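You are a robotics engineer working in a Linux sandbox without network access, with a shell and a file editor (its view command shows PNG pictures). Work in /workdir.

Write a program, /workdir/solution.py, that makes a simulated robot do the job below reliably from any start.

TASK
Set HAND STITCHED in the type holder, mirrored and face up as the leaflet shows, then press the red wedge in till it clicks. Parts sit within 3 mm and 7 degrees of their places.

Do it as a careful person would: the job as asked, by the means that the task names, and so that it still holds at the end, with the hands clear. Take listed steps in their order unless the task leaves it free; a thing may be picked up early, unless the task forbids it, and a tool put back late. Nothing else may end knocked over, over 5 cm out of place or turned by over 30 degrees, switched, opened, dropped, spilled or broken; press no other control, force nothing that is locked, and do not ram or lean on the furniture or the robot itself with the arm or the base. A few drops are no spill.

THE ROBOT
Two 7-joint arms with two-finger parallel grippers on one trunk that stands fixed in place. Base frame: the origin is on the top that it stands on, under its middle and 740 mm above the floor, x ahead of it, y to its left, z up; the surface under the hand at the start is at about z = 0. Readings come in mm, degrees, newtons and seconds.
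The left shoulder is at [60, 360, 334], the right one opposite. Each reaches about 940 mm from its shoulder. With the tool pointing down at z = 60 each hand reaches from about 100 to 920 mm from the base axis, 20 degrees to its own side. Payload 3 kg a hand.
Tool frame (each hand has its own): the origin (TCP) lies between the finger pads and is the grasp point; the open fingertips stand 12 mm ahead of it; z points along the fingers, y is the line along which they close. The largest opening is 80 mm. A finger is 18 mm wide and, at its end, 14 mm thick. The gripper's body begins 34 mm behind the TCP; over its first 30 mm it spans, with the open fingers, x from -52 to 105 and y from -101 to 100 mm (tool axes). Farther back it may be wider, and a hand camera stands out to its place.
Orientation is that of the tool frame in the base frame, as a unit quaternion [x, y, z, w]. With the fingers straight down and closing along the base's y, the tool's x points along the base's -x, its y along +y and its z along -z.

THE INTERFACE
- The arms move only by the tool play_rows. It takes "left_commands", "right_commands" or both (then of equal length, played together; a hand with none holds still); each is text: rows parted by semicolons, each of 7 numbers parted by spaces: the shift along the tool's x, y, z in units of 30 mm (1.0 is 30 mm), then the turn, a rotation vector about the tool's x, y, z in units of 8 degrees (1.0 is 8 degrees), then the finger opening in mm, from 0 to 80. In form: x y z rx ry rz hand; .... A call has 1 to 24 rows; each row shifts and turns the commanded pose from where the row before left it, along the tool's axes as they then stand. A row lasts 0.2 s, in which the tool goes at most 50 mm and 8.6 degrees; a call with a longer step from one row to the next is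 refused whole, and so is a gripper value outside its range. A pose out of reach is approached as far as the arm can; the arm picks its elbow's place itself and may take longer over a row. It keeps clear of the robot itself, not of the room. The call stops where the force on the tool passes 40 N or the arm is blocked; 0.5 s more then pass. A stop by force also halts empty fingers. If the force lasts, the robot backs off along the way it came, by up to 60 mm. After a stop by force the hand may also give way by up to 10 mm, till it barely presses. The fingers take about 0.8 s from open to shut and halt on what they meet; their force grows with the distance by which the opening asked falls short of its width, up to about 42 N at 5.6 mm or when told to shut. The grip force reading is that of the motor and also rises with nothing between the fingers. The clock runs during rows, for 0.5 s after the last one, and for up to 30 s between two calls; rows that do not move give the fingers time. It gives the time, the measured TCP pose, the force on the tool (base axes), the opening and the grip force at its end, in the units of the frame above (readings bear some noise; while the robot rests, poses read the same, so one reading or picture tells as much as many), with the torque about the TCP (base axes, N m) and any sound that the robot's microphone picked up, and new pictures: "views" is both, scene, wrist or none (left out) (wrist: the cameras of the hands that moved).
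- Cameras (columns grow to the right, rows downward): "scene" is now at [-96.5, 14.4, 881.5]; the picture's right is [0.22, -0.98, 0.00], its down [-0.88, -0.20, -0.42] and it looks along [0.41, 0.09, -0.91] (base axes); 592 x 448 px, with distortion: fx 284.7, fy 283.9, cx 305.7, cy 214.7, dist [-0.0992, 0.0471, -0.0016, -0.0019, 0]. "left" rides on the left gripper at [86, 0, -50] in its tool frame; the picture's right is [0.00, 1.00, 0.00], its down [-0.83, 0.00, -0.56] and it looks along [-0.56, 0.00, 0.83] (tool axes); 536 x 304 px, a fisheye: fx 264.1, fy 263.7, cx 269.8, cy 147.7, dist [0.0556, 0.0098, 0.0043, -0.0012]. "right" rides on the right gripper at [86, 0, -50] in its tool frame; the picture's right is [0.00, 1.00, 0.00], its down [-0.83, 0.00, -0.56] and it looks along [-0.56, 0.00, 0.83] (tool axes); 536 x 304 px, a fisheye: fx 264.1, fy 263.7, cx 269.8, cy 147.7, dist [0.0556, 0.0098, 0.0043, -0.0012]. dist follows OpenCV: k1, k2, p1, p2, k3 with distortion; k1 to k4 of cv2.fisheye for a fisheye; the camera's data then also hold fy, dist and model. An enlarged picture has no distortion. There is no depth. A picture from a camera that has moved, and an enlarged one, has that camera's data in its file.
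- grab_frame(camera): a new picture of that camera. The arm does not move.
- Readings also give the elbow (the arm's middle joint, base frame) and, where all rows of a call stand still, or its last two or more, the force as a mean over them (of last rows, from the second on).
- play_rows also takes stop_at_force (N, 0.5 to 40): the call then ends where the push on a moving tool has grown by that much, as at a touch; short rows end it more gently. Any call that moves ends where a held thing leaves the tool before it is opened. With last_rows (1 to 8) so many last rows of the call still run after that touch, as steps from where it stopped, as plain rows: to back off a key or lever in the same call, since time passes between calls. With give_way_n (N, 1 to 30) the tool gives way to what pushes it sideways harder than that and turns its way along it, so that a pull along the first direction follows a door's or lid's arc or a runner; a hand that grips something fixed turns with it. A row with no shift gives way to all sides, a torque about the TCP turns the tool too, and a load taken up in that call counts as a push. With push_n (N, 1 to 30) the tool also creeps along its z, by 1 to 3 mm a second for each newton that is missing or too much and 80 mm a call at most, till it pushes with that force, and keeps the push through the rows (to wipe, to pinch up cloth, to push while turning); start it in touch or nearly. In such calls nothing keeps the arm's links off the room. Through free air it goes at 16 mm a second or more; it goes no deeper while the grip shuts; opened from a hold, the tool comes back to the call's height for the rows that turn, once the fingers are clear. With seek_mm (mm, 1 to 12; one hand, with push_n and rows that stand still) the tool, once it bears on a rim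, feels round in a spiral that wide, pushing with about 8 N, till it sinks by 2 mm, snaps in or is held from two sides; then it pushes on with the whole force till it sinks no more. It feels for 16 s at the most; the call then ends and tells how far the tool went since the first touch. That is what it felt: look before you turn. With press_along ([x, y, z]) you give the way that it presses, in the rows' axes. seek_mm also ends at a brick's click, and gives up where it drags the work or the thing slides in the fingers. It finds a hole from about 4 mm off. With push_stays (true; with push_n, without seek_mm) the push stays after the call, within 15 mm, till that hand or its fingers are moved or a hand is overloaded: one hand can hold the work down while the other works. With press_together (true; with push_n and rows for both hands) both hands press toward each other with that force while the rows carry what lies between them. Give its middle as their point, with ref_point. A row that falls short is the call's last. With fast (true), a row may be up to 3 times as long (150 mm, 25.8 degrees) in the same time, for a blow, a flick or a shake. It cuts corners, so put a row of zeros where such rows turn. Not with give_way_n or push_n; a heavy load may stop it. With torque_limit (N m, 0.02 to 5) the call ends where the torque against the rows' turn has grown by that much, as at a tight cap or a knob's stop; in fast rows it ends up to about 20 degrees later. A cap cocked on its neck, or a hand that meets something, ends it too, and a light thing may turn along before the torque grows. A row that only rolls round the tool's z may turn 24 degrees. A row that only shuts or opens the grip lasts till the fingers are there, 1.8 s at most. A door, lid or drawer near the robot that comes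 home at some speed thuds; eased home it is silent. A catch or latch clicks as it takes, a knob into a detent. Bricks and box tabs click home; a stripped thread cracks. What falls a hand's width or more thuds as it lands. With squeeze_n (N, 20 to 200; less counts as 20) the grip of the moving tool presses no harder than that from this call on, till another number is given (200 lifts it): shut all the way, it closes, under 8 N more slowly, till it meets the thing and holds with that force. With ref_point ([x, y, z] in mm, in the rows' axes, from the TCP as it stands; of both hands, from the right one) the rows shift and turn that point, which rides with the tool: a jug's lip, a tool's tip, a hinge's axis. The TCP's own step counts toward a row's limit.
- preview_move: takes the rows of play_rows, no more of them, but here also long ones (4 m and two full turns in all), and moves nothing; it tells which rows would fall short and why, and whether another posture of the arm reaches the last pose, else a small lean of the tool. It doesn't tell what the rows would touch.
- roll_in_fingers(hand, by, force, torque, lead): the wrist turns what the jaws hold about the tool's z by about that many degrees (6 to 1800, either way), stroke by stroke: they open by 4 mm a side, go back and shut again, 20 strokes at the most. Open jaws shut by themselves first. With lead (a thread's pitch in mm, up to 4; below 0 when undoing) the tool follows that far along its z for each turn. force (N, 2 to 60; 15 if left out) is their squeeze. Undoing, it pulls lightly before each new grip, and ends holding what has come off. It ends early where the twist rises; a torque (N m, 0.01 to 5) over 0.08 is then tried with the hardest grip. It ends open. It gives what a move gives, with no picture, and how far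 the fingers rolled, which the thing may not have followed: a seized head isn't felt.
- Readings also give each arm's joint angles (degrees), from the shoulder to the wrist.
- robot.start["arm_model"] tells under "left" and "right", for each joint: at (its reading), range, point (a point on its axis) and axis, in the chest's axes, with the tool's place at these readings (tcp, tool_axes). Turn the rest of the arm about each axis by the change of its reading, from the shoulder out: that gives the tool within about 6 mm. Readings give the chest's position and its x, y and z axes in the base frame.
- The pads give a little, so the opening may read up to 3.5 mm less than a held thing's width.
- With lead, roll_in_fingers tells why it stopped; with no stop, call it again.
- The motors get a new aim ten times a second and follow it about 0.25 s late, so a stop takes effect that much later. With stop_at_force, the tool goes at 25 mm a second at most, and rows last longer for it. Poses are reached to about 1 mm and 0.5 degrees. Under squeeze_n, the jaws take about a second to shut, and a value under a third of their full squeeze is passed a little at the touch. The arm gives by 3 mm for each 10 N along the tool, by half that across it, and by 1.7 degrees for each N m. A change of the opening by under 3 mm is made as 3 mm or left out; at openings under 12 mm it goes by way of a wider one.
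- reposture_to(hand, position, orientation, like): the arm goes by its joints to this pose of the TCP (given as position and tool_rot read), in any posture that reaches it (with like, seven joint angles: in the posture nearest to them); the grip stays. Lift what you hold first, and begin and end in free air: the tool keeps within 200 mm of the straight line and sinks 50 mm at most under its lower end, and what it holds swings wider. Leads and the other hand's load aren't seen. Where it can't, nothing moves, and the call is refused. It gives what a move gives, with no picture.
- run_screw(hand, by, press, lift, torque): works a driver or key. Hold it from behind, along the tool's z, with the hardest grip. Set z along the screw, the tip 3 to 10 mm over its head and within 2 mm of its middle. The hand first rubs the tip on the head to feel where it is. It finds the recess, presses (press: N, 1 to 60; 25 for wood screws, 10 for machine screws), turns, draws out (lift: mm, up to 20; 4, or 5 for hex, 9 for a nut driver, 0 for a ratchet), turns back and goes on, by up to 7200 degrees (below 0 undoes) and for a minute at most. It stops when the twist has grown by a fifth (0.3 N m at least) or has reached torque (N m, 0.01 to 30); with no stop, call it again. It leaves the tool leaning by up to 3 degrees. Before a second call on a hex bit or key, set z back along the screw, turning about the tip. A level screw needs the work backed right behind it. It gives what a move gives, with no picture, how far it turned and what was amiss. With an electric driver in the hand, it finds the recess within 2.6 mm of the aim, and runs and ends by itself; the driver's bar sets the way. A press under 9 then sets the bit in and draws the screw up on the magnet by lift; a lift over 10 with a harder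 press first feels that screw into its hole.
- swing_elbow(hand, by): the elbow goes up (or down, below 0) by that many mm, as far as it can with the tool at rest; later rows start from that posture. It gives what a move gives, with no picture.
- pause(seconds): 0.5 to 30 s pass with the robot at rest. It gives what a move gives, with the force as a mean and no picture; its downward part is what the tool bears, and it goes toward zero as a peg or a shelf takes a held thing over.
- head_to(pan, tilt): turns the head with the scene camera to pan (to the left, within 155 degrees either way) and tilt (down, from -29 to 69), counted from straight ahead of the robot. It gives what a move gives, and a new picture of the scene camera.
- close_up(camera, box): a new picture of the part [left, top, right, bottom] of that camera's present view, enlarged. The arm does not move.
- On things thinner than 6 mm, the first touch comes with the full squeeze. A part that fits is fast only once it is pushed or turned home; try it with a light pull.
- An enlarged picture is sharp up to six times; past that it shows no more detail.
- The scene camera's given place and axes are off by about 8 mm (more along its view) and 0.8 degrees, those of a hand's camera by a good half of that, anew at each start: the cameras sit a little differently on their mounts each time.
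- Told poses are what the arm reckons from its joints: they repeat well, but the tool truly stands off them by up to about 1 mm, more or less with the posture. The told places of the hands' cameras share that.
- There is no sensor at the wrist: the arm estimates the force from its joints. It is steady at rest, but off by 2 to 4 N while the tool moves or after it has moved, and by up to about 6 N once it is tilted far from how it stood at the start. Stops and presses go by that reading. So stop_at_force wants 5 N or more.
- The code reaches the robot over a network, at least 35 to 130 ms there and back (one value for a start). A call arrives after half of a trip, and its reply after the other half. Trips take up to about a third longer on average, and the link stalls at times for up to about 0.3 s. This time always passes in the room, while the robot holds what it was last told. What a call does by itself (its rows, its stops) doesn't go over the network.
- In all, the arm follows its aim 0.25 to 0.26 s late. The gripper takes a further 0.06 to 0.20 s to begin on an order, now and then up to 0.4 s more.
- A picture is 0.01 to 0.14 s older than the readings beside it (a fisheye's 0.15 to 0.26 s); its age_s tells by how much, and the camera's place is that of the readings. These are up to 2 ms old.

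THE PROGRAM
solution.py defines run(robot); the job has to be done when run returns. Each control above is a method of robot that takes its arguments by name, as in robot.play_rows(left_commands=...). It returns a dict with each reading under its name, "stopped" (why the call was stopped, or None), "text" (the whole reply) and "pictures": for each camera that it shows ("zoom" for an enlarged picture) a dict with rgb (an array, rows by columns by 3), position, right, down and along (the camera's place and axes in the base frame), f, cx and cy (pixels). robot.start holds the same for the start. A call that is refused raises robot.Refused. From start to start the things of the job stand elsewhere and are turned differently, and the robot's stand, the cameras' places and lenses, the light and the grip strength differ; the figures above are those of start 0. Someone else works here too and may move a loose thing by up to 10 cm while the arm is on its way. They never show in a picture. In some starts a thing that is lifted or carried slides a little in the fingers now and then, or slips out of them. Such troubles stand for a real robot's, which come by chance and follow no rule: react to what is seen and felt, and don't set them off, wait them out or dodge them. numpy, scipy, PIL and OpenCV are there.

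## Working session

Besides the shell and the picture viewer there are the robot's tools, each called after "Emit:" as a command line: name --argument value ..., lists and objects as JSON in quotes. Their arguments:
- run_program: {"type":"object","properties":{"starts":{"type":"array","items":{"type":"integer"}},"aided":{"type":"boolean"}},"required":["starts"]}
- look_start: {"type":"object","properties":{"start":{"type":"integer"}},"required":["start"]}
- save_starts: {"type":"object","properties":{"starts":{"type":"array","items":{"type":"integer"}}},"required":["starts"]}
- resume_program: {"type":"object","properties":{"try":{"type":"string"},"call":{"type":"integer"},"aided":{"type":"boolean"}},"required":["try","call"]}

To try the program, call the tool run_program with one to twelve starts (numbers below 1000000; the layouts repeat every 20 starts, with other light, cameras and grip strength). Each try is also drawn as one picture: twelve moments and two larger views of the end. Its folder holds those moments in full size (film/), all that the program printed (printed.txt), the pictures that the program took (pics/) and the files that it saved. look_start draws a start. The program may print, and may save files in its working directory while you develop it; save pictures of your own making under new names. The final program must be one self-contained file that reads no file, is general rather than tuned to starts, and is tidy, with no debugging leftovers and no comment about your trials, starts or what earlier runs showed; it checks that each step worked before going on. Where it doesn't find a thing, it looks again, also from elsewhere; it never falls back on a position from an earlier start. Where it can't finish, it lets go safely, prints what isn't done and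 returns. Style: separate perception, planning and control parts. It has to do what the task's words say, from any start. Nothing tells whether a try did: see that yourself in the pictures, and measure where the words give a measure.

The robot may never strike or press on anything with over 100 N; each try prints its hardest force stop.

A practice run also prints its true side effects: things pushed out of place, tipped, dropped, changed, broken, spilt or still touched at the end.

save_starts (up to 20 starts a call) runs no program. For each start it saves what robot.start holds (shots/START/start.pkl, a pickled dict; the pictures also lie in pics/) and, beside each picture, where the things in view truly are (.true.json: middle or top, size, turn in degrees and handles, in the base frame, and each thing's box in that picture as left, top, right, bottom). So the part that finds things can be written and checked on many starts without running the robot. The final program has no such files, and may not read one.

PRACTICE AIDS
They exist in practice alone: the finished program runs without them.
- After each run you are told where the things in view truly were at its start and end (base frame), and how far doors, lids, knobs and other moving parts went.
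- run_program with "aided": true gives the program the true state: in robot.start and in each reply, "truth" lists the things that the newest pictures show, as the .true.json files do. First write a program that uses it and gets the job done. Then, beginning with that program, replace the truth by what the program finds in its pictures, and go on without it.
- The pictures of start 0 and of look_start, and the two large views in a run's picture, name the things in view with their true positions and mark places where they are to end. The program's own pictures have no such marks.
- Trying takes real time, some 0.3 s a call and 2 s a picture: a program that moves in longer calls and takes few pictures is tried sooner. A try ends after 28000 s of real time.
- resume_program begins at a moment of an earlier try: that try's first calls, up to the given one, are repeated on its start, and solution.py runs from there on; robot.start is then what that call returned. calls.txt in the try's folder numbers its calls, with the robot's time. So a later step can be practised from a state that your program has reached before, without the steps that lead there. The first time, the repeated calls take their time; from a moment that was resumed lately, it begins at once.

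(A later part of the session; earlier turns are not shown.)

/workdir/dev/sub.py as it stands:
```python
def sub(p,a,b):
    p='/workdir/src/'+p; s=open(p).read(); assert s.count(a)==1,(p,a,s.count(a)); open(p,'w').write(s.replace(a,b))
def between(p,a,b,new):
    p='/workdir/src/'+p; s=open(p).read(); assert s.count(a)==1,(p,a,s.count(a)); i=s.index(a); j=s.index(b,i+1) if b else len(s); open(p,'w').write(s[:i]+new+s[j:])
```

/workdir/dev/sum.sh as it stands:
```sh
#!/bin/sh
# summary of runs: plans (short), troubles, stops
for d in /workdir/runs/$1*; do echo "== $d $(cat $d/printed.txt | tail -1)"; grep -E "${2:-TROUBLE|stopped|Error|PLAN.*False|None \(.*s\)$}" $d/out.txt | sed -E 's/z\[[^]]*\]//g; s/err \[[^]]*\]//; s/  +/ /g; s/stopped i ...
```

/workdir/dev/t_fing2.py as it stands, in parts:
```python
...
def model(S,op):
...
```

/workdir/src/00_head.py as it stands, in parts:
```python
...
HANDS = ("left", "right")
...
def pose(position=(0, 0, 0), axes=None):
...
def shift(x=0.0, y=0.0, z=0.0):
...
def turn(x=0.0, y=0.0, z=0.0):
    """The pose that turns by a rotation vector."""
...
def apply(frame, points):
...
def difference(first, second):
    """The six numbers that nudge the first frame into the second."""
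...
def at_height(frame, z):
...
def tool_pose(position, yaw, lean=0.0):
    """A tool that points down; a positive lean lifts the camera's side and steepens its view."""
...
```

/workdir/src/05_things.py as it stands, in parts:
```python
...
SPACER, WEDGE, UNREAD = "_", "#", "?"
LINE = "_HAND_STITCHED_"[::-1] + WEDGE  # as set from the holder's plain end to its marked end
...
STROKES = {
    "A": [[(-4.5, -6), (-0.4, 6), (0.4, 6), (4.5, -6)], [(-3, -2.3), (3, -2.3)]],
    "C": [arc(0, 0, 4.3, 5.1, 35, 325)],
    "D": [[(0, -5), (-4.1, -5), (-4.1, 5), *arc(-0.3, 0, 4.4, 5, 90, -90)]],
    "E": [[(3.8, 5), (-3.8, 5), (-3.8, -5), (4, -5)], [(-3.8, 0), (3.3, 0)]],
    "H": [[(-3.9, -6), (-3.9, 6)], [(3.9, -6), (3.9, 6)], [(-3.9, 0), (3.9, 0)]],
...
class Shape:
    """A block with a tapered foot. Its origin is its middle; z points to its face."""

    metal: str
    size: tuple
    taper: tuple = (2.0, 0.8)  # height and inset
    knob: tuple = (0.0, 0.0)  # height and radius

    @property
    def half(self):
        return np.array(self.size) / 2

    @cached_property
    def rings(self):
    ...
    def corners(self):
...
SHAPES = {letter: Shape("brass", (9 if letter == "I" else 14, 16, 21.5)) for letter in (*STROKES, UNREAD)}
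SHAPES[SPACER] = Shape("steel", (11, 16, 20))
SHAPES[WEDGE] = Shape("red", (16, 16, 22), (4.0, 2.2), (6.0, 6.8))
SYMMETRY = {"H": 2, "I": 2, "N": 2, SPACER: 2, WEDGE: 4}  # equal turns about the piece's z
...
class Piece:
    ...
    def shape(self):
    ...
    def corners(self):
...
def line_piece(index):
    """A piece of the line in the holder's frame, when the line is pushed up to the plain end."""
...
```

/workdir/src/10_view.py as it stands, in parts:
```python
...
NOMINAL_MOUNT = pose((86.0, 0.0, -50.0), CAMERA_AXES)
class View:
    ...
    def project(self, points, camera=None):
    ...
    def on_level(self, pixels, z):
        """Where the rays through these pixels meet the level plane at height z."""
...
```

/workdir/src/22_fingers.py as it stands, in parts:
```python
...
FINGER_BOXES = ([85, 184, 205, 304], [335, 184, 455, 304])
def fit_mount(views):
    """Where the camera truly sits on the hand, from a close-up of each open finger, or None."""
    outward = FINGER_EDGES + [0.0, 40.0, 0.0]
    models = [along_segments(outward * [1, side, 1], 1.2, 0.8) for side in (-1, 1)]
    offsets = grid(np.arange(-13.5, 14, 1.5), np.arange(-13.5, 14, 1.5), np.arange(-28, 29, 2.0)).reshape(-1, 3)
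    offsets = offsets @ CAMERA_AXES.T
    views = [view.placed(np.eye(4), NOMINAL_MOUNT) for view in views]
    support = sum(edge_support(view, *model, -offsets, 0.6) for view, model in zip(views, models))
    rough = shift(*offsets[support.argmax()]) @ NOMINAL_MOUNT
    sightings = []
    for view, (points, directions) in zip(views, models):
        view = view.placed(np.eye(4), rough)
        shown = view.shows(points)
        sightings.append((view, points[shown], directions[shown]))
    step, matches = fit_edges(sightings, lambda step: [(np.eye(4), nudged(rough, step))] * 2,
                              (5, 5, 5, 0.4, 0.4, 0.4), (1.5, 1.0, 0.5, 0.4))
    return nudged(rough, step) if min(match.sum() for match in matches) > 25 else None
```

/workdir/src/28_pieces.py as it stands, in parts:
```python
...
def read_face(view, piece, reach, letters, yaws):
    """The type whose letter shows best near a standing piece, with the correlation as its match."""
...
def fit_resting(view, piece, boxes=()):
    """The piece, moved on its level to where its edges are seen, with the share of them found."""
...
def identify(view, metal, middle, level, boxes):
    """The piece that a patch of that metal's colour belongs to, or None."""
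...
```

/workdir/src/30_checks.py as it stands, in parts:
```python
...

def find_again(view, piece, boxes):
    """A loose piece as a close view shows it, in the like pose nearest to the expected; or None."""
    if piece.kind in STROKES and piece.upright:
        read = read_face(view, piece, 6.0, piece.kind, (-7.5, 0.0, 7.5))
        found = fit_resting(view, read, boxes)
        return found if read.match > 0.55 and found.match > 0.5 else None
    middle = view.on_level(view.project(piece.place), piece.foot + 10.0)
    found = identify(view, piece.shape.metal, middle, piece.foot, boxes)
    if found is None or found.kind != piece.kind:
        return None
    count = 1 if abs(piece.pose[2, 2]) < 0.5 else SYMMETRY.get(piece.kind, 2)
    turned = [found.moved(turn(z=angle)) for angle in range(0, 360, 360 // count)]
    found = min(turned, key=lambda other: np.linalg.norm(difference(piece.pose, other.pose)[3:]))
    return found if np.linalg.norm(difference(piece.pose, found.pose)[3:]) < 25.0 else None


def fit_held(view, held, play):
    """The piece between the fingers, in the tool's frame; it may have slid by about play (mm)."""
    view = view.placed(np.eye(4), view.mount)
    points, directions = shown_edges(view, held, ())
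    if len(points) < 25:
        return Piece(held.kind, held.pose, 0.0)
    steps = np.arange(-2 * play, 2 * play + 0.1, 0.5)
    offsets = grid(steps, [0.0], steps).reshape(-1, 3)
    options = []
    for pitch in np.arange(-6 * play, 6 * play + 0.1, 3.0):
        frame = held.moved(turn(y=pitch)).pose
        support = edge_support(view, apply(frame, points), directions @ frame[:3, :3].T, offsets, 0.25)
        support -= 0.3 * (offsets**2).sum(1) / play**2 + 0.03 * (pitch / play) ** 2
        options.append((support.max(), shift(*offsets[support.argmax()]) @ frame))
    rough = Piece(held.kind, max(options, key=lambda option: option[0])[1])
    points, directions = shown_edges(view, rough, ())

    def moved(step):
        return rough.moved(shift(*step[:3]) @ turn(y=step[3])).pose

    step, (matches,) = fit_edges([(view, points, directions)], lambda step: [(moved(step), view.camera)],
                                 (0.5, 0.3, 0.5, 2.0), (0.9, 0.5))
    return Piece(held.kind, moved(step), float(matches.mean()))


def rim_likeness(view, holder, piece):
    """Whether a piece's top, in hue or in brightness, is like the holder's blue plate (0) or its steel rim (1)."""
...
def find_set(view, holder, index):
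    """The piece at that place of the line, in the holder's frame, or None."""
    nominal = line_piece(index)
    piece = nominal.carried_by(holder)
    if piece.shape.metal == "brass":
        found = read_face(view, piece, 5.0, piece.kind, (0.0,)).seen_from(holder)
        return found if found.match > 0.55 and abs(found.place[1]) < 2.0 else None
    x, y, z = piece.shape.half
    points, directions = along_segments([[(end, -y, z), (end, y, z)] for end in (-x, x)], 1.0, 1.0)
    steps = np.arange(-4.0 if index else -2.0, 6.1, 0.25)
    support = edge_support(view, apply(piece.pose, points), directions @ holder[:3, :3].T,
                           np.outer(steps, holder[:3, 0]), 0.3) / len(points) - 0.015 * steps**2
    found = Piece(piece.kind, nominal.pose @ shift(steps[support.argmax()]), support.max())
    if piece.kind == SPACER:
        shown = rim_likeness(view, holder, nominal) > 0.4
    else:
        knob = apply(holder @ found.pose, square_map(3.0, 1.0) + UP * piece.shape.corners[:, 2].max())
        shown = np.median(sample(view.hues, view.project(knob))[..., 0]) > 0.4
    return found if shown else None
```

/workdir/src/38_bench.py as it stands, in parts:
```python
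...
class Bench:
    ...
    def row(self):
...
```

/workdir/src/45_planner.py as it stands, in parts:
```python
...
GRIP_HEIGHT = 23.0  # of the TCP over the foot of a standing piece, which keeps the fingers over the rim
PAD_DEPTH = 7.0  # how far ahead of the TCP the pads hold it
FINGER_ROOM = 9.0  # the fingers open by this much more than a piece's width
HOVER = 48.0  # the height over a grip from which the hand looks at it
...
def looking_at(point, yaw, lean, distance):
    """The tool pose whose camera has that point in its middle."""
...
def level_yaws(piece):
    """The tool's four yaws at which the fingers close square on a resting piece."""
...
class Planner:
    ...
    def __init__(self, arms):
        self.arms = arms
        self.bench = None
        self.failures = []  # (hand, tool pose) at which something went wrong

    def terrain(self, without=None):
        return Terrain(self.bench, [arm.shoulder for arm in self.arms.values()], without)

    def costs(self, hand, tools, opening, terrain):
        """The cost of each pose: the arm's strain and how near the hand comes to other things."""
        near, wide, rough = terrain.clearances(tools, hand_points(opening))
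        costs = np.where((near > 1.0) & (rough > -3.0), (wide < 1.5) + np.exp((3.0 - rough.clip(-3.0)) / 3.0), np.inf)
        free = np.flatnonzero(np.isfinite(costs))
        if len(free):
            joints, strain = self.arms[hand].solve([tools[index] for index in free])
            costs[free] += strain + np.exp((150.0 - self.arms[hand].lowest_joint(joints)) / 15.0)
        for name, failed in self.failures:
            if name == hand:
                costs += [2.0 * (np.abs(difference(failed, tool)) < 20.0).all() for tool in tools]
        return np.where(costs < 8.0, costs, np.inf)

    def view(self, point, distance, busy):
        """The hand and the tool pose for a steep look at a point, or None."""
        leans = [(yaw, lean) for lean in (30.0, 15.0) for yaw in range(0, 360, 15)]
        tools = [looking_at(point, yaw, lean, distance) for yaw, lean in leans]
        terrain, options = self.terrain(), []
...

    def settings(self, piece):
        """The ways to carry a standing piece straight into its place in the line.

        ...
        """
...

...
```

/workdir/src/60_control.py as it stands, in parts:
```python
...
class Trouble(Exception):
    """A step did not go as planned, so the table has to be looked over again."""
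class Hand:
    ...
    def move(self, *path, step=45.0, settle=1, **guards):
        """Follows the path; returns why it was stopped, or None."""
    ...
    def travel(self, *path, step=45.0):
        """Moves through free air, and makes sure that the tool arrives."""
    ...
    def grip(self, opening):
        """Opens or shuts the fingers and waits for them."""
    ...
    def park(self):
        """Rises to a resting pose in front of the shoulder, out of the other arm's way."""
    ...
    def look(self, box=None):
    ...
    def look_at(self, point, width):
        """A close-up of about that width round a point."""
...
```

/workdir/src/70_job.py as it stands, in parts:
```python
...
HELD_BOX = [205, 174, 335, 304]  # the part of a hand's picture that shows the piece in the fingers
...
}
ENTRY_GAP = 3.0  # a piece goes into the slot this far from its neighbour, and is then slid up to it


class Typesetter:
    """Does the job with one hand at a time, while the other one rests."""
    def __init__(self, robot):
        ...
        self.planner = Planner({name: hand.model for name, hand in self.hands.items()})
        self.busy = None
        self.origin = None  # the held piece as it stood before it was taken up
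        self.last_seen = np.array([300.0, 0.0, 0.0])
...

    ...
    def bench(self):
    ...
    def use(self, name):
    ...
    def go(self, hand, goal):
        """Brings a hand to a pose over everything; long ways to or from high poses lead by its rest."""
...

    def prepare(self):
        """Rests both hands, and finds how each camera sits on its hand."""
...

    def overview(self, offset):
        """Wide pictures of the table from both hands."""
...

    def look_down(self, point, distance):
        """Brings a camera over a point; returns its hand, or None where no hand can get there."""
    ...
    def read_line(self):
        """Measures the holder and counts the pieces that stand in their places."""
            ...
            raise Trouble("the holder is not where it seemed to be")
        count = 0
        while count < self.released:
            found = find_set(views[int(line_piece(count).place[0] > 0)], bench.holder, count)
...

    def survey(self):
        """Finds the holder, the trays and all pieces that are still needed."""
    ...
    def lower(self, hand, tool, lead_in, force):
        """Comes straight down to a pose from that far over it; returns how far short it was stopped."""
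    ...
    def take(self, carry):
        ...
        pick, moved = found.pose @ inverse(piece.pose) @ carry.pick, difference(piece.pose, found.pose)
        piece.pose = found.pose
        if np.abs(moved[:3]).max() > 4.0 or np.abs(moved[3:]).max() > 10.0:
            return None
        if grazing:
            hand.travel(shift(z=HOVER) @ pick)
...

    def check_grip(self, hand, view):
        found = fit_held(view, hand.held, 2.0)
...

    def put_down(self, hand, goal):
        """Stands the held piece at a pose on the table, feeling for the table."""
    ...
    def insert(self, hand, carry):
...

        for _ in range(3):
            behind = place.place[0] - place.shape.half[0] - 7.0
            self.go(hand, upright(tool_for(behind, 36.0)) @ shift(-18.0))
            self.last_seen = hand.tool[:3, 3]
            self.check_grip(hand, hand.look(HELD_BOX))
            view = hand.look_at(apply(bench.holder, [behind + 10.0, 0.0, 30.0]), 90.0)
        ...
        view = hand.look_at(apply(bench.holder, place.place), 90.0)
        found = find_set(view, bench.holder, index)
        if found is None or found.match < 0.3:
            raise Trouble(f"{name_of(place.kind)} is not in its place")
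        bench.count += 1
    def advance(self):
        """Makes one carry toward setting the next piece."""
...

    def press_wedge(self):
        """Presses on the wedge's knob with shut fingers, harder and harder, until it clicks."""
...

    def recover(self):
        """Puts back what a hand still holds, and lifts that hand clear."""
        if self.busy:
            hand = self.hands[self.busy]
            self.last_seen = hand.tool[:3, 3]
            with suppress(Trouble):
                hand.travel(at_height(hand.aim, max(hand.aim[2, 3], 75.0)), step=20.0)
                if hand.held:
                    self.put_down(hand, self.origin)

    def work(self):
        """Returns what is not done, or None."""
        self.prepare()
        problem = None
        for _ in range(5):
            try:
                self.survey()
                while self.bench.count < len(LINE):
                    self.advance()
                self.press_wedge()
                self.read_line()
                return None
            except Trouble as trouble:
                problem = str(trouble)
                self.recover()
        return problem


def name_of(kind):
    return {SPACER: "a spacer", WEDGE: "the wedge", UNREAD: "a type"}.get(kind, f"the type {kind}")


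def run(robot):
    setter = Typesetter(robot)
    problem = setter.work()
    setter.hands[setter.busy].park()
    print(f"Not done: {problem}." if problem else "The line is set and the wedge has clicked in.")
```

```bash
cd /workdir && python - <<'E'
exec(open('dev/sub.py').read())
sub('05_things.py','taper: tuple = (2.0, 0.8)','taper: tuple = (2.2, 1.1)')
sub('05_things.py','Shape("steel", (11, 16, 20))','Shape("steel", (11, 16, 20), (2.5, 1.5))')

between('30_checks.py','def find_again','def fit_held','''def find_again(view, piece, boxes):
    """What a close view shows at a loose piece's place, in the like pose nearest to the expected; or None."""
    if piece.kind in STROKES and piece.upright:
        read = read_face(view, piece, 6.0, piece.kind, (-7.5, 0.0, 7.5))
        found = fit_resting(view, read, boxes)
        if read.match > 0.55 and found.match > 0.5:
            return found
    middle = view.on_level(view.project(piece.place), piece.foot + 10.0)
    found = identify(view, piece.shape.metal, middle, piece.foot, boxes)
    if found is None:
        return None
    count = 1 if abs(found.pose[2, 2]) < 0.5 else SYMMETRY.get(found.kind, 1 if found.upright else 2)
    turned = [found.moved(turn(z=angle)) for angle in range(0, 360, 360 // count)]
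    return min(turned, key=lambda other: np.linalg.norm(difference(piece.pose, other.pose)[3:]))


''')

sub('45_planner.py','''        self.failures = []  # (hand, tool pose) at which something went wrong
''','''        self.failures = []  # (hand, tool pose) at which something went wrong
        self.setbacks = 0  # since the last progress; the more there are, the more the choices vary
        self.dice = np.random.default_rng(0)
''')
sub('45_planner.py','''        return np.where(costs < 8.0, costs, np.inf)
''','''        variation = self.dice.uniform(0.0, 0.4 * max(self.setbacks - 1, 0), len(costs))
        return np.where(costs < 8.0, costs + variation, np.inf)
''')
between('45_planner.py','    def view(self','    def settings','''    def best_of(self, tools, extra, opening, busy):
        """The hand and the pose among these that cost least, or None."""
        terrain, options = self.terrain(), []
        for hand in HANDS:
            costs = self.costs(hand, tools, opening, terrain) + extra
            options.append((costs.min() + 0.4 * (hand != busy), hand, tools[costs.argmin()]))
        cost, hand, tool = min(options, key=lambda option: option[0])
        return (hand, tool) if np.isfinite(cost) else None

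    def view(self, point, distance, busy):
        """The hand and the tool pose for a steep look at a point, or None."""
        leans = [(yaw, lean) for lean in (30.0, 15.0) for yaw in range(0, 360, 15)]
        tools = [looking_at(point, yaw, lean, distance) for yaw, lean in leans]
        return self.best_of(tools, [0.02 * (30.0 - lean) for _, lean in leans], 80, busy)

    def press(self, busy):
        """The hand and the tool pose at which shut fingers are just over the wedge's knob, or None."""
        wedge = self.bench.row[-1]
        point = (*wedge.place[:2], wedge.corners[:, 2].max() + FINGERTIP + 3.0)
        return self.best_of([tool_pose(point, yaw) for yaw in level_yaws(wedge)], 0.0, 0, busy)

''')
sub('45_planner.py','''PAD_DEPTH = 7.0''','''FINGERTIP = 12.0  # how far ahead of the TCP the fingers end
PAD_DEPTH = 7.0''')

sub('70_job.py','''and is then slid up to it
''','''and is then slid up to it
PATIENCE = 9  # setbacks in a row, with no further piece set, after which the job is given up
''')
sub('70_job.py','''        self.busy = None
''','''        self.refused = robot.Refused
        self.busy = None
''')
between('70_job.py','    def prepare','    def overview','''    def calibrate(self):
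        """Finds how each camera sits on its hand, where that is not known yet."""
        for hand in self.hands.values():
            hand.park()
        for name, hand in self.hands.items():
            for yaw in (0.0, 30.0, -30.0):
                if hand.mount is NOMINAL_MOUNT:
                    self.use(name).opening = 80
                    hand.travel(looking_at(np.array([300.0, 0.8 * hand.model.shoulder[1], 0.0]), yaw, 25.0, 400.0))
                    hand.mount = fit_mount([hand.look(box) for box in FINGER_BOXES])

''')
sub('22_fingers.py','''from a close-up of each open finger, or None."""''','''from a close-up of each open finger; failing that, its nominal place."""''')
sub('22_fingers.py','''> 25 else None''','''> 25 else NOMINAL_MOUNT''')
between('70_job.py','        count = 0\n        while count < self.released','    def survey','''        bench.count = 0
        while bench.count < self.released:
            place = line_piece(bench.count).place
            if find_set(views[int(place[0] > 0)], bench.holder, bench.count) is None:
                hand = self.look_down(apply(bench.holder, place), 200.0)
                if not hand or not find_set(hand.look_at(apply(bench.holder, place), 90.0), bench.holder, bench.count):
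                    break
            bench.count += 1

''')
sub('30_checks.py','return found if shown else None','return found if shown and found.match > 0.3 else None')
sub('30_checks.py','rim_likeness(view, holder, nominal) > 0.4','rim_likeness(view, holder, nominal) > 0.45')
sub('70_job.py','''        piece.pose = found.pose
        if np.abs(moved[:3]).max() > 4.0 or np.abs(moved[3:]).max() > 10.0:
            return None
''','''        as_expected = found.kind == piece.kind and np.abs(moved[:3]).max() < 4.0 and np.abs(moved[3:]).max() < 10.0
        piece.kind, piece.pose = found.kind, found.pose
        if not as_expected:
            return None
''')
between('70_job.py','    def check_grip','    def put_down','''    def check_grip(self, hand, tolerance):
        """Looks at the held piece, and takes note if it has slid by more than the tolerance (mm)."""
        view = hand.look(HELD_BOX)
        found = fit_held(view, hand.held, 2.0)
        if found.match < 0.6:
            found = max(found, fit_held(view, hand.held, 5.0), key=lambda fit: fit.match)
        if found.match < 0.3:
            raise Trouble(f"{name_of(found.kind)} has shifted in the fingers")
        slide = difference(hand.held.pose, found.pose)
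        if np.linalg.norm(slide[:3]) > tolerance or np.linalg.norm(slide[3:]) > 2.0 * tolerance:
            hand.held = found

''')
sub('70_job.py','''        for _ in range(3):
            behind =''','''        for tolerance in (2.5, 0.0, 0.0):
            behind =''')
sub('70_job.py','self.check_grip(hand, hand.look(HELD_BOX))','self.check_grip(hand, tolerance)')
sub('70_job.py','''        found = find_set(view, bench.holder, index)
        if found is None or found.match < 0.3:
''','''        if find_set(view, bench.holder, index) is None:
''')
between('70_job.py','    def press_wedge','    def recover','''    def set_next(self):
        """Sets the next piece of the line, in as many carries as that takes."""
        index = self.bench.count
        for _ in range(12):
            self.advance()
            if self.bench.count > index:
                return
        raise Trouble(f"{name_of(LINE[index])} cannot be brought into the line")

    def press_wedge(self):
        """Presses on the wedge's knob with shut fingers, harder and harder, until it clicks."""
        choice = self.planner.press(self.busy)
        if choice is None:
            raise Trouble("the wedge is out of reach")
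        hand, over = self.use(choice[0]), choice[1]
        hand.opening, hand.heard = 0, ""
        self.go(hand, shift(z=20.0) @ over)
        hand.grip(0)
        self.lower(hand, shift(z=-2.0) @ over, 12.0, 6.0)
        for depth in np.arange(4.0, 17.0):
            if "snap" in hand.heard or "click" in hand.heard or hand.force[2] > 32.0:
                break
            hand.move(shift(z=-depth) @ over, settle=2)
        self.locked = "snap" in hand.heard or "click" in hand.heard
        hand.travel(shift(z=HOVER) @ over, step=20.0)
        if not self.locked:
            raise Trouble("the wedge has not clicked")

''')
between('70_job.py','    def recover',None,'''    def recover(self):
        """Puts back what a hand still holds, and lifts that hand clear."""
        if self.busy:
            hand = self.hands[self.busy]
            self.last_seen = hand.tool[:3, 3]
            for _ in range(2):
                with suppress(Trouble, self.refused):
                    hand.travel(at_height(hand.aim, max(hand.aim[2, 3], 75.0)), step=20.0)
                    if hand.held:
                        self.put_down(hand, self.origin)

    def work(self):
        """Does the job, starting afresh after each setback; returns what is in the way, or None."""
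        planner, problem, furthest = self.planner, None, 0
        while planner.setbacks < PATIENCE:
            try:
                self.calibrate()
                self.survey()
                while self.bench.count < len(LINE):
                    self.set_next()
                    if self.bench.count > furthest:
                        furthest, planner.setbacks = self.bench.count, 0
                if not self.locked:
                    self.press_wedge()
                self.read_line()
                if self.bench.count < len(LINE):
                    raise Trouble(f"{name_of(LINE[self.bench.count])} is not in its place")
                return None
            except (Trouble, self.refused) as trouble:
                problem = str(trouble)
                planner.setbacks += 1
                self.recover()
        return problem

    def withdraw(self):
        for hand in self.hands.values():
            with suppress(Trouble, self.refused):
                hand.park()


def name_of(kind):
    return {SPACER: "a spacer", WEDGE: "the wedge", UNREAD: "a type"}.get(kind, f"the type {kind}")


def run(robot):
    setter = Typesetter(robot)
    problem = setter.work()
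    setter.withdraw()
    if problem:
        count = setter.bench.count if setter.bench else 0
        print(f"Not done: {problem}. {count} of {len(LINE)} parts are set; the wedge is {'' if setter.locked else 'not '}locked.")
    else:
        print("The line is set and the wedge has clicked in.")
''')
E
./build.sh && python dev/t_set.py 017 018 | head -8
```

```text
1902 solution.py
(1.2, 0.8) 
pos 147 [(0.65, 'start3', 57, 'C'), (0.73, 'start2', 20, 'D'), (0.8, 'start0', 37, 'C'), (0.82, 'start0', 43, 'H'), (0.84, 'start0', 23, 'D')] 
neg [(0.23, 'start0', 37, 'C'), (0.29, 'start14', 26, 'E'), (0.32, 'start0', 9, 'D'), (0.35, 'start14', 9, 'D'), (0.41, 'start14', 72, 'N')] 
again [(0.83, 'start3', 41), (0.88, 'start14', 29), (0.88, 'start14', 38), (0.89, 'start0', 53)]
(0.4, 0.4) 
pos 147 [(0.46, 'start3', 57, 'C'), (0.62, 'start2', 20, 'D'), (0.63, 'start14', 77, 'D'), (0.65, 'start14', 59, 'D'), (0.67, 'start0', 37, 'C')] 
neg [(0.24, 'start0', 49, 'C'), (0.25, 'start0', 37, 'C'), (0.39, 'start0', 9, 'D'), (0.44, 'start14', 72, 'N'), (0.45, 'start14', 9, 'D')] 
again [(0.76, 'start14', 17), (0.8, 'start14', 75), (0.81, 'start14', 29), (0.81, 'start14', 38)]
```

Emit:
run_program --starts '[101,105,108,109,115,118]' --aided true

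```text
start 101: the program ran to its end; ended at 842 s after 537 calls; force stops 0; side effects: none; picture: runs/019_start101/film.png
truly, at the start (base frame, mm): type holder middle [309.0, 96.0, 13.0], turned 161.0 degrees; spacer block middle [294.0, -154.0, 15.0], turned -87.0 degrees; letter e type middle [344.0, -154.0, 17.0], turned -90.0 degrees; letter h type middle [244.0, -154.0, 17.0], turned 92.0 degrees; letter c type middle [334.0, -123.0, 17.0], turned 29.0 degrees; letter t type middle [294.0, -54.0, 17.0], turned -95.0 degrees; letter i type middle [333.0, -55.0, 17.0], turned 130.0 degrees; letter s type middle [244.0, -54.0, 17.0], turned -88.0 degrees; spacer block middle [283.0, 434.0, 15.0], turned -85.0 degrees; letter d type middle [333.0, 334.0, 17.0], turned -87.0 degrees; letter a type middle [283.0, 334.0, 17.0], turned -85.0 degrees; letter h type middle [333.0, 434.0, 17.0], turned -85.0 degrees; spacer block middle [333.0, 384.0, 15.0], turned -2.0 degrees; locking wedge middle [254.0, -122.0, 13.0], turned -55.0 degrees; type leaflet middle [581.0, 247.0, 133.0], turned -91.0 degrees; letter l type middle [294.0, -104.0, 17.0], turned -86.0 degrees
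truly, at the end (base frame, mm): type holder middle [309.0, 96.0, 13.0], turned 161.0 degrees; spacer block middle [405.0, 63.0, 26.0], turned -19.0 degrees; letter d type middle [233.0, 434.0, 17.0], turned -89.0 degrees; letter e type middle [380.0, 72.0, 28.0], turned 161.0 degrees; letter h type middle [367.0, 76.0, 28.0], turned 161.0 degrees; letter c type middle [354.0, 81.0, 28.0], turned 161.0 degrees; letter t type middle [340.0, 85.0, 28.0], turned 161.0 degrees; letter i type middle [329.0, 89.0, 28.0], turned 161.0 degrees; letter t type middle [288.0, 239.0, 8.0], turned -140.0 degrees; letter s type middle [244.0, -54.0, 17.0], turned -88.0 degrees; spacer block middle [283.0, 434.0, 15.0], turned -85.0 degrees; letter d type middle [393.0, 67.0, 28.0], turned 161.0 degrees; letter n type middle [233.0, 334.0, 17.0], turned 92.0 degrees; letter a type middle [283.0, 334.0, 17.0], turned -85.0 degrees; letter h type middle [333.0, 434.0, 17.0], turned -85.0 degrees; spacer block middle [333.0, 384.0, 15.0], turned -2.0 degrees
Not done: a type is not square in the fingers. 7 of 16 parts are set; the wedge is not locked.

start 105: the program ran to its end; ended at 603 s after 383 calls; force stops 0; side effects: none; picture: runs/019_start105/film.png
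truly, at the start (base frame, mm): type holder middle [261.0, 127.0, 13.0], turned -60.0 degrees; letter d type middle [260.0, 409.0, 17.0], turned -89.0 degrees; letter e type middle [369.0, -227.0, 17.0], turned -20.0 degrees; letter t type middle [259.0, 359.0, 17.0], turned -91.0 degrees; spacer block middle [310.0, 408.0, 15.0], turned -85.0 degrees; letter d type middle [358.0, 308.0, 17.0], turned -87.0 degrees; letter n type middle [258.0, 309.0, 17.0], turned 92.0 degrees; letter a type middle [308.0, 308.0, 17.0], turned -85.0 degrees; letter h type middle [360.0, 408.0, 17.0], turned -85.0 degrees; spacer block middle [359.0, 358.0, 15.0], turned -2.0 degrees; type leaflet middle [596.0, 51.0, 133.0], turned -86.0 degrees; letter p type middle [309.0, 358.0, 17.0], turned -95.0 degrees; first type case middle [309.0, 358.0, 5.0], turned -91.0 degrees; blue t-shirt middle [303.0, 636.0, 34.0], its own corners (two of the hem, then the upper outer ends) [[191.0, 670.0, 9.0], [298.0, 578.0, 6.0], [312.0, 593.0, 18.0], [264.0, 711.0, 5.0]], the middle of its top edge [366.0, 607.0, 9.0], 19% lying open; shallow basket middle [295.0, 628.0, 35.0], turned -90.0 degrees; second type case middle [295.0, -155.0, 5.0], turned -90.0 degrees
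truly, at the end (base frame, mm): type holder middle [261.0, 127.0, 13.0], turned -60.0 degrees; spacer block middle [269.0, 113.0, 26.0], turned -59.0 degrees; letter d type middle [275.0, 102.0, 28.0], turned -59.0 degrees; letter e type middle [222.0, 192.0, 28.0], turned -60.0 degrees; letter h type middle [229.0, 180.0, 28.0], turned 120.0 degrees; letter c type middle [236.0, 168.0, 28.0], turned -60.0 degrees; letter t type middle [244.0, 156.0, 28.0], turned -59.0 degrees; letter i type middle [249.0, 146.0, 28.0], turned -59.0 degrees; letter t type middle [255.0, 136.0, 28.0], turned -59.0 degrees; letter s type middle [262.0, 124.0, 28.0], turned -59.0 degrees; spacer block middle [303.0, 55.0, 26.0], turned -59.0 degrees; letter d type middle [215.0, 204.0, 28.0], turned -60.0 degrees; letter n type middle [282.0, 90.0, 28.0], turned 121.0 degrees; letter a type middle [289.0, 78.0, 28.0], turned -59.0 degrees; letter h type middle [296.0, 66.0, 28.0], turned -59.0 degrees; spacer block middle [209.0, 215.0, 26.0], turned -60.0 degrees
The line is set and the wedge has clicked in.

start 108: the program ran to its end; ended at 608 s after 380 calls; force stops 1, the hardest at 40 N; side effects: none; picture: runs/019_start108/film.png
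truly, at the start (base frame, mm): type holder middle [297.0, -25.0, 13.0], turned 15.0 degrees; spacer block middle [295.0, -255.0, 15.0], turned -87.0 degrees; letter d type middle [240.0, 346.0, 17.0], turned -88.0 degrees; letter e type middle [345.0, -255.0, 17.0], turned -90.0 degrees; letter h type middle [245.0, -255.0, 17.0], turned 92.0 degrees; letter c type middle [366.0, -223.0, 17.0], turned -111.0 degrees; letter t type middle [295.0, -155.0, 17.0], turned -95.0 degrees; letter i type middle [345.0, -155.0, 17.0], turned -96.0 degrees; letter t type middle [240.0, 296.0, 17.0], turned -90.0 degrees; letter s type middle [245.0, -155.0, 17.0], turned -88.0 degrees; letter d type middle [340.0, 246.0, 17.0], turned -86.0 degrees; letter n type middle [240.0, 246.0, 17.0], turned 93.0 degrees; letter a type middle [290.0, 246.0, 17.0], turned -84.0 degrees; letter h type middle [340.0, 346.0, 17.0], turned -84.0 degrees; spacer block middle [340.0, 296.0, 15.0], turned -1.0 degrees; locking wedge middle [246.0, -186.0, 13.0], turned 104.0 degrees
truly, at the end (base frame, mm): type holder middle [297.0, -25.0, 13.0], turned 15.0 degrees; spacer block middle [199.0, -51.0, 26.0], turned -165.0 degrees; letter d type middle [325.0, -18.0, 28.0], turned 15.0 degrees; letter e type middle [224.0, -44.0, 28.0], turned 15.0 degrees; letter h type middle [238.0, -40.0, 28.0], turned 15.0 degrees; letter c type middle [251.0, -37.0, 28.0], turned 15.0 degrees; letter t type middle [265.0, -34.0, 28.0], turned 15.0 degrees; letter i type middle [276.0, -31.0, 28.0], turned -165.0 degrees; letter t type middle [287.0, -28.0, 28.0], turned 15.0 degrees; letter s type middle [301.0, -24.0, 28.0], turned 15.0 degrees; spacer block middle [378.0, -4.0, 26.0], turned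 -165.0 degrees; letter d type middle [211.0, -48.0, 28.0], turned 15.0 degrees; letter n type middle [338.0, -14.0, 28.0], turned 15.0 degrees; letter a type middle [352.0, -11.0, 28.0], turned 15.0 degrees; letter h type middle [365.0, -7.0, 28.0], turned -165.0 degrees; spacer block middle [313.0, -21.0, 26.0], turned -165.0 degrees
The line is set and the wedge has clicked in.

start 109: the program ran to its end; ended at 534 s after 336 calls; force stops 0; side effects: none; picture: runs/019_start109/film.png
truly, at the start (base frame, mm): type holder middle [339.0, 65.0, 13.0], turned -153.0 degrees; spacer block middle [295.0, -255.0, 15.0], turned -87.0 degrees; letter e type middle [345.0, -255.0, 17.0], turned -90.0 degrees; letter c type middle [329.0, -206.0, 17.0], turned -139.0 degrees; letter t type middle [295.0, -155.0, 17.0], turned -95.0 degrees; letter i type middle [345.0, -155.0, 17.0], turned -96.0 degrees; spacer block middle [287.0, 335.0, 15.0], turned -81.0 degrees; letter d type middle [342.0, 237.0, 17.0], turned -83.0 degrees; letter a type middle [292.0, 235.0, 17.0], turned -81.0 degrees; letter h type middle [337.0, 337.0, 17.0], turned -81.0 degrees; spacer block middle [339.0, 287.0, 15.0], turned 2.0 degrees; type leaflet middle [599.0, 1.0, 133.0], turned -91.0 degrees; letter p type middle [289.0, 285.0, 17.0], turned -91.0 degrees; first type case middle [289.0, 285.0, 5.0], turned -87.0 degrees; letter l type middle [295.0, -205.0, 17.0], turned -86.0 degrees; blue t-shirt middle [303.0, 586.0, 34.0], its own corners (two of the hem, then the upper outer ends) [[191.0, 620.0, 9.0], [298.0, 528.0, 6.0], [312.0, 543.0, 18.0], [264.0, 661.0, 5.0]], the middle of its top edge [366.0, 557.0, 9.0], 19% lying open
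truly, at the end (base frame, mm): type holder middle [339.0, 65.0, 13.0], turned -153.0 degrees; spacer block middle [325.0, 58.0, 26.0], turned -153.0 degrees; letter d type middle [314.0, 52.0, 28.0], turned -152.0 degrees; letter e type middle [406.0, 100.0, 28.0], turned -153.0 degrees; letter h type middle [394.0, 94.0, 28.0], turned 27.0 degrees; letter c type middle [381.0, 87.0, 28.0], turned -153.0 degrees; letter t type middle [369.0, 81.0, 28.0], turned -153.0 degrees; letter i type middle [359.0, 76.0, 28.0], turned -153.0 degrees; letter t type middle [348.0, 70.0, 28.0], turned -153.0 degrees; letter s type middle [336.0, 64.0, 28.0], turned -153.0 degrees; spacer block middle [429.0, 112.0, 26.0], turned -153.0 degrees; letter d type middle [418.0, 106.0, 28.0], turned -153.0 degrees; letter n type middle [301.0, 46.0, 28.0], turned 28.0 degrees; letter a type middle [289.0, 39.0, 28.0], turned -152.0 degrees; letter h type middle [277.0, 33.0, 28.0], turned -152.0 degrees; spacer block middle [266.0, 27.0, 26.0], turned -152.0 degrees
The line is set and the wedge has clicked in.

start 115: the program ran to its end; ended at 641 s after 398 calls; force stops 0; side effects: none; picture: runs/019_start115/film.png
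truly, at the start (base frame, mm): type holder middle [336.0, 145.0, 13.0], turned 30.0 degrees; spacer block middle [296.0, -213.0, 15.0], turned -87.0 degrees; letter d type middle [257.0, 411.0, 17.0], turned -88.0 degrees; letter e type middle [346.0, -212.0, 17.0], turned -90.0 degrees; letter c type middle [346.0, -162.0, 17.0], turned -85.0 degrees; letter t type middle [295.0, -113.0, 17.0], turned -95.0 degrees; letter i type middle [358.0, -116.0, 17.0], turned 7.0 degrees; letter t type middle [257.0, 361.0, 17.0], turned -90.0 degrees; spacer block middle [307.0, 411.0, 15.0], turned -84.0 degrees; letter d type middle [357.0, 311.0, 17.0], turned -86.0 degrees; letter n type middle [257.0, 311.0, 17.0], turned 93.0 degrees; letter a type middle [307.0, 311.0, 17.0], turned -84.0 degrees; letter h type middle [357.0, 411.0, 17.0], turned -84.0 degrees; spacer block middle [357.0, 361.0, 15.0], turned -1.0 degrees; type leaflet middle [593.0, 90.0, 133.0], turned -91.0 degrees; letter p type middle [307.0, 361.0, 17.0], turned -94.0 degrees
truly, at the end (base frame, mm): type holder middle [336.0, 145.0, 13.0], turned 30.0 degrees; spacer block middle [349.0, 153.0, 26.0], turned -150.0 degrees; letter d type middle [360.0, 159.0, 28.0], turned 30.0 degrees; letter e type middle [270.0, 107.0, 28.0], turned 30.0 degrees; letter h type middle [282.0, 114.0, 28.0], turned 30.0 degrees; letter c type middle [295.0, 121.0, 28.0], turned 30.0 degrees; letter t type middle [307.0, 128.0, 28.0], turned 30.0 degrees; letter i type middle [317.0, 134.0, 28.0], turned 30.0 degrees; letter t type middle [327.0, 140.0, 28.0], turned 30.0 degrees; letter s type middle [339.0, 147.0, 28.0], turned 30.0 degrees; spacer block middle [408.0, 188.0, 26.0], turned -150.0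 degrees; letter d type middle [258.0, 100.0, 28.0], turned 30.0 degrees; letter n type middle [372.0, 167.0, 28.0], turned 30.0 degrees; letter a type middle [384.0, 173.0, 28.0], turned 30.0 degrees; letter h type middle [396.0, 181.0, 28.0], turned -150.0 degrees; spacer block middle [247.0, 94.0, 26.0], turned -150.0 degrees
The line is set and the wedge has clicked in.

start 118: the program ran to its end; ended at 607 s after 399 calls; force stops 0; side effects: none; picture: runs/019_start118/film.png
truly, at the start (base frame, mm): type holder middle [348.0, -80.0, 13.0], turned -133.0 degrees; spacer block middle [322.0, -376.0, 15.0], turned 169.0 degrees; letter d type middle [250.0, 239.0, 17.0], turned -100.0 degrees; letter e type middle [248.0, -341.0, 17.0], turned 11.0 degrees; letter h type middle [249.0, -375.0, 17.0], turned -95.0 degrees; letter c type middle [345.0, -305.0, 17.0], turned -86.0 degrees; letter t type middle [295.0, -255.0, 17.0], turned -95.0 degrees; letter i type middle [345.0, -255.0, 17.0], turned -96.0 degrees; letter t type middle [239.0, 190.0, 17.0], turned -103.0 degrees; letter s type middle [245.0, -255.0, 17.0], turned -88.0 degrees; spacer block middle [298.0, 229.0, 15.0], turned -96.0 degrees; letter d type middle [326.0, 121.0, 17.0], turned -98.0 degrees; letter n type middle [229.0, 142.0, 17.0], turned 81.0 degrees; letter a type middle [277.0, 131.0, 17.0], turned -96.0 degrees; letter h type middle [347.0, 218.0, 17.0], turned -96.0 degrees; spacer block middle [337.0, 169.0, 15.0], turned -13.0 degrees
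truly, at the end (base frame, mm): type holder middle [348.0, -80.0, 13.0], turned -133.0 degrees; spacer block middle [337.0, -92.0, 26.0], turned 47.0 degrees; letter d type middle [329.0, -101.0, 28.0], turned -133.0 degrees; letter e type middle [399.0, -24.0, 28.0], turned -133.0 degrees; letter h type middle [300.0, -132.0, 28.0], turned -133.0 degrees; letter c type middle [380.0, -45.0, 28.0], turned -133.0 degrees; letter t type middle [371.0, -55.0, 28.0], turned -133.0 degrees; letter i type middle [363.0, -64.0, 28.0], turned -133.0 degrees; letter t type middle [355.0, -72.0, 28.0], turned -133.0 degrees; letter s type middle [346.0, -82.0, 28.0], turned -133.0 degrees; spacer block middle [417.0, -5.0, 26.0], turned -133.0 degrees; letter d type middle [409.0, -14.0, 28.0], turned -133.0 degrees; letter n type middle [319.0, -111.0, 28.0], turned 47.0 degrees; letter a type middle [310.0, -122.0, 28.0], turned -133.0 degrees; letter h type middle [390.0, -35.0, 28.0], turned -133.0 degrees; spacer block middle [292.0, -141.0, 26.0], turned -132.0 degrees
The line is set and the wedge has clicked in.
```

```bash
cd /workdir && sh dev/sum.sh 019 "TROUBLE|stopped|Error|PLAN.*False" 200
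```

```text
== /workdir/runs/019_start101 Not done: a type is not square in the fingers. 7 of 16 parts are set; the wedge is not locked.
 221.3 #145 PLAN 7 Carry(2.27 right <T [233.5 383.7 15.8] h-90.5 m0.87> [[233.5 383.7 26.5] h179.5 l-0.0] -> [[310. 220. 21.5] h119.5 l-0.0] False) (0.6s)
 264.8 #167 TROUBLE a piece slipped out of the fingers
 323.9 #205 PLAN 7 Carry(2.21 right <? [287.1 239.9 8. ] h174.7 m0.86> [[287.1 239.9 16. ] h129.7 l-0.0] -> [[390. 180. 16.] h129.7 l-0.0] False) (1.2s)
 335.1 #210 TROUBLE there is no way to take the type T
 391.9 #249 PLAN 7 Carry(2.60 right <? [287.1 240.8 8. ] h174.7 m0.96> [[287.1 240.8 16. ] h129.7 l-0.0] -> [[350. 180. 16.] h129.7 l-0.0] False) (0.9s)
 402.6 #254 TROUBLE there is no way to take the type T
 459.6 #293 PLAN 7 Carry(3.07 right <? [287.1 241. 8. ] h174.5 m0.96> [[287.1 241. 16. ] h129.5 l-0.0] -> [[330. 220. 16.] h39.5 l-0.0] False) (1.0s)
 470.2 #298 TROUBLE there is no way to take the type T
 527.5 #337 PLAN 7 Carry(4.58 right <? [286.8 240.8 8. ] h174.6 m0.95> [[286.8 240.8 16. ] h129.6 l-0.0] -> [[370. 220. 16.] h-140.4 l-0.0] False) (0.8s)
 539.1 #342 TROUBLE there is no way to take the type T
 596.7 #381 PLAN 7 Carry(3.21 right <? [287.2 241.1 8. ] h174.7 m0.96> [[287.2 241.1 16. ] h-140.3 l-0.0] -> [[370. 220. 16.] h159.7 l-0.0] False) (0.8s)
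 616.8 #390 TROUBLE a type is not square in the fingers
 675.8 #429 PLAN 7 Carry(2.14 right <? [288.2 239.6 8. ] h-5.1 m0.94> [[295.4 230.9 17.5] h129.9 l-30.0] -> [[348.7 187.3 24.5] h99.9 l50.0] False) (0.1s)
 686.9 #434 TROUBLE there is no way to take the type T
 746.8 #475 PLAN 7 Carry(4.99 right <? [288.1 239.5 8. ] h174.7 m0.87> [[291.3 235.7 16. ] h129.7 l-0.0] -> [[326.2 216.8 16. ] h39.7 l-0.0] False) (0.9s)
 758.9 #480 TROUBLE there is no way to take the type T
 814.3 #519 PLAN 7 Carry(3.93 right <? [287.7 239.9 8. ] h174.5 m0.96> [[287.7 239.9 16. ] h39.5 l-0.0] -> [[270. 180. 16.] h9.5 l-0.0] False) (1.0s)
 835.2 #528 TROUBLE a type is not square in the fingers
== /workdir/runs/019_start105 The line is set and the wedge has clicked in.
 120.8 #84 PLAN 3 Carry(2.08 left <H [ 245.4 -204.6 15.8] h92.4 m0.82> [[ 245.4 -204.6 26.5] h-87.6 l-0.0] -> [[410. 0. 21.5] h-57.6 l-0.0] False) (1.4s)
 233.6 #156 PLAN 7 Carry(2.03 right <T [259.5 359. 15.8] h-90.4 m0.89> [[259.5 359. 26.5] h179.6 l-0.0] -> [[330. 200. 21.5] h149.6 l-0.0] False) (0.7s)
 353.0 #229 PLAN 11 Carry(1.91 right <N [258.9 309.2 15.8] h92.1 m0.87> [[258.9 309.2 26.5] h-177.9 l-0.0] -> [[330. 200. 21.5] h152.1 l-0.0] False) (0.8s)
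 422.0 #272 PLAN 13 Carry(3.85 left <H [359.4 407.6 15.8] h-84.0 m0.89> [[360.5 404.8 25.8] h-81.4 l25.0] -> [[392.8 198.9 20.8] h-21.4 l25.0] False) (0.8s)
 475.6 #305 PLAN 14 Carry(3.70 right <_ [309.7 408.2 15. ] h94.8 m0.86> [[309.8 406.7 24.8] h-175.2 l-0.0] -> [[330. 200. 20.] h154.8 l-0.0] False) (0.7s)
 527.0 #334 PLAN 15 Carry(1.02 right <# [ 243. -174.4 13. ] h31.6 m0.92> [[ 252.3 -168.7 22.5] h31.6 l45.0] -> [[ 416.6 -303.5 24.3] h151.6 l-35.0] False) (0.2s)
 549.3 #342 move right [[ 416.6 -303.5 24. ] h151.6 l-35.0] 2 6.0 F [ 0.7 -1.4 -0.1] gap 14.8 q [ 52 36 -46 137 49 64 -188] STOP 6 (right hand): guard
 587.6 #367 move left [[311.4 40.7 57. ] h-59.4 l-0.0] 2 6.0 F [ 0.9 -1.7 1.8] gap 0.0 q [ 61 14 -8 154 9 13 -14] STOP 5 (left hand): guard
== /workdir/runs/019_start108 The line is set and the wedge has clicked in.
 209.7 #139 PLAN 7 Carry(2.41 right <T [240.5 297. 15.8] h-89.8 m0.91> [[240.5 297. 26.5] h-179.8 l-0.0] -> [[330. 140. 21.5] h150.2 l-0.0] False) (0.7s)
 230.4 #148 move right [[330. 140. 21.8] h150.2 l-0.0] 2 6.0 F [0.4 0.4 4.4] gap 12.8 q [ 42 37 18 120 -24 26 -72] STOP 6 (right hand): the force on the tool passed its limit at 40 N (the readings are
 321.3 #203 PLAN 10 Carry(3.20 right <D [240.2 346.8 15.8] h-87.6 m0.89> [[240.3 345.4 26.3] h-177.6 l-0.0] -> [[330. 140. 21.5] h152.4 l-0.0] False) (0.6s)
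 387.7 #240 TROUBLE a piece slipped out of the fingers
 522.6 #332 PLAN 15 Carry(2.25 right <# [ 248.3 -187.6 13. ] h133.4 m0.84> [[ 240.7 -179.6 22.5] h133.4 l45.0] -> [[337.2 81.7 24.3] h-166.6 l-35.0] False) (0.1s)
 590.2 #365 move right [[393.6 0.4 57. ] h104.9 l-0.0] 2 6.0 F [-0.1 1.9 2.8] gap 0.0 q [ 48 22 -1 138 1 20 -58] STOP 5 (right hand): guard
== /workdir/runs/019_start109 The line is set and the wedge has clicked in.
 204.2 #139 PLAN 7 Carry(2.12 right <T [240.5 281.6 15.8] h-87.7 m0.89> [[240.5 281.6 26.5] h-177.7 l-0.0] -> [[230. 120. 21.5] h152.3 l-0.0] False) (0.7s)
 305.7 #200 PLAN 10 Carry(3.06 right <D [238. 331.1 15.8] h-85.1 m0.85> [[238.1 329.7 26.3] h-175.1 l-0.0] -> [[250. 320. 26.5] h124.9 l-0.0] False) (0.6s)
 455.2 #285 PLAN 15 Carry(0.95 left <# [ 251.5 -222.9 13. ] h22.2 m0.84> [[ 261.7 -218.8 22.5] h-157.8 l-30.0] -> [[289. -67.4 24.3] h-97.8 l50.0] False) (0.3s)
 478.2 #296 move left [[289. -67.4 23.1] h-97.8 l50.0] 2 6.0 F [ 0.6 -0.7 1.1] gap 15.1 q [ 87 47 -18 103 -9 77 -24] STOP 6 (left hand): guard
 516.6 #321 move left [[250.9 19.1 57. ] h-152.2 l-0.0] 2 6.0 F [-0.7 0.6 0.7] gap 0.0 q [ 46 13 11 156 -12 12 -82] STOP 5 (left hand): guard
== /workdir/runs/019_start115 The line is set and the wedge has clicked in.
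 228.2 #146 PLAN 7 Carry(2.14 right <T [257.9 360.8 15.8] h-90.1 m0.90> [[257.9 360.8 26.5] h179.9 l-0.0] -> [[250. 200. 21.5] h149.9 l-0.0] False) (0.7s)
 327.8 #204 PLAN 10 Carry(3.36 right <D [257.8 410.5 15.8] h-88.1 m0.88> [[257.8 409. 26.3] h-178.1 l-0.0] -> [[250. 200. 21.5] h151.9 l-0.0] False) (0.7s)
 388.0 #236 PLAN 11 Carry(1.90 right <N [257.9 311.1 15.8] h92.8 m0.88> [[257.9 311.1 26.5] h-177.2 l-0.0] -> [[250. 200. 21.5] h152.8 l-0.0] False) (0.8s)
 454.4 #278 PLAN 13 Carry(3.98 left <H [357.1 410.6 15.8] h-84.1 m0.87> [[358.2 407.8 25.8] h-81.6 l25.0] -> [[370.4 57.1 20.8] h-81.6 l25.0] False) (0.8s)
 506.2 #311 PLAN 14 Carry(3.73 right <_ [307.4 410.5 15. ] h96.0 m0.91> [[307.6 409. 24.8] h-174.0 l-0.0] -> [[250. 200. 20.] h156.0 l-0.0] False) (0.7s)
 557.1 #340 PLAN 15 Carry(1.56 left <# [ 246.9 -151.3 13. ] h166.5 m0.86> [[ 236.2 -148.7 22.5] h-13.5 l-30.0] -> [[355.4 34.9 24.3] h-43.5 l50.0] False) (0.2s)
 580.1 #352 move left [[355.4 34.9 23. ] h-43.5 l50.0] 2 6.0 F [-1.2 1.3 2.8] gap 15.1 q [ 33 43 14 107 -6 81 8] STOP 6 (left hand): guard
 619.6 #377 move right [[421.5 195.2 57. ] h119.7 l-0.0] 2 6.0 F [1.8 1. 1.3] gap 0.0 q [ 57 42 0 100 0 38 -63] STOP 5 (right hand): guard
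== /workdir/runs/019_start118 The line is set and the wedge has clicked in.
 100.4 #69 PLAN 2 Carry(4.63 left <E [ 248.5 -340.3 15.8] h12.4 m0.87> [[ 250.7 -339.9 26.2] h-77.6 l-0.0] -> [[ 410. -140. 21.5] h-107.6 l-0.0] False) (0.7s)
 283.7 #194 TROUBLE a spacer is not where it was
 418.4 #285 PLAN 13 Carry(2.44 left <H [ 249.7 -374.3 15.7] h84.7 m0.88> [[ 249.8 -373.5 26.5] h174.7 l-0.0] -> [[ 410. -140. 21.5] h-125.3 l-0.0] False) (0.7s)
 495.4 #331 PLAN 15 Carry(2.96 left <# [ 262.4 -296. 13. ] h-64.4 m0.92> [[ 262.4 -296. 21. ] h-154.4 l-0.0] -> [[ 330. -260. 21.] h-124.4 l-0.0] False) (1.0s)
 522.1 #345 PLAN 15 Carry(1.20 right <# [ 328. -256.9 13. ] h-33.8 m0.83> [[ 337.1 -263.1 22.5] h-33.8 l45.0] -> [[236.7 -16.7 24.3] h-153.8 l-35.0] False) (0.2s)
 549.8 #356 move right [[236.7 -16.7 23.7] h-153.8 l-35.0] 2 6.0 F [-2.6 2.8 0.3] gap 15.2 q [ 9 37 43 135 -12 50 -143] STOP 6 (right hand): guard
```

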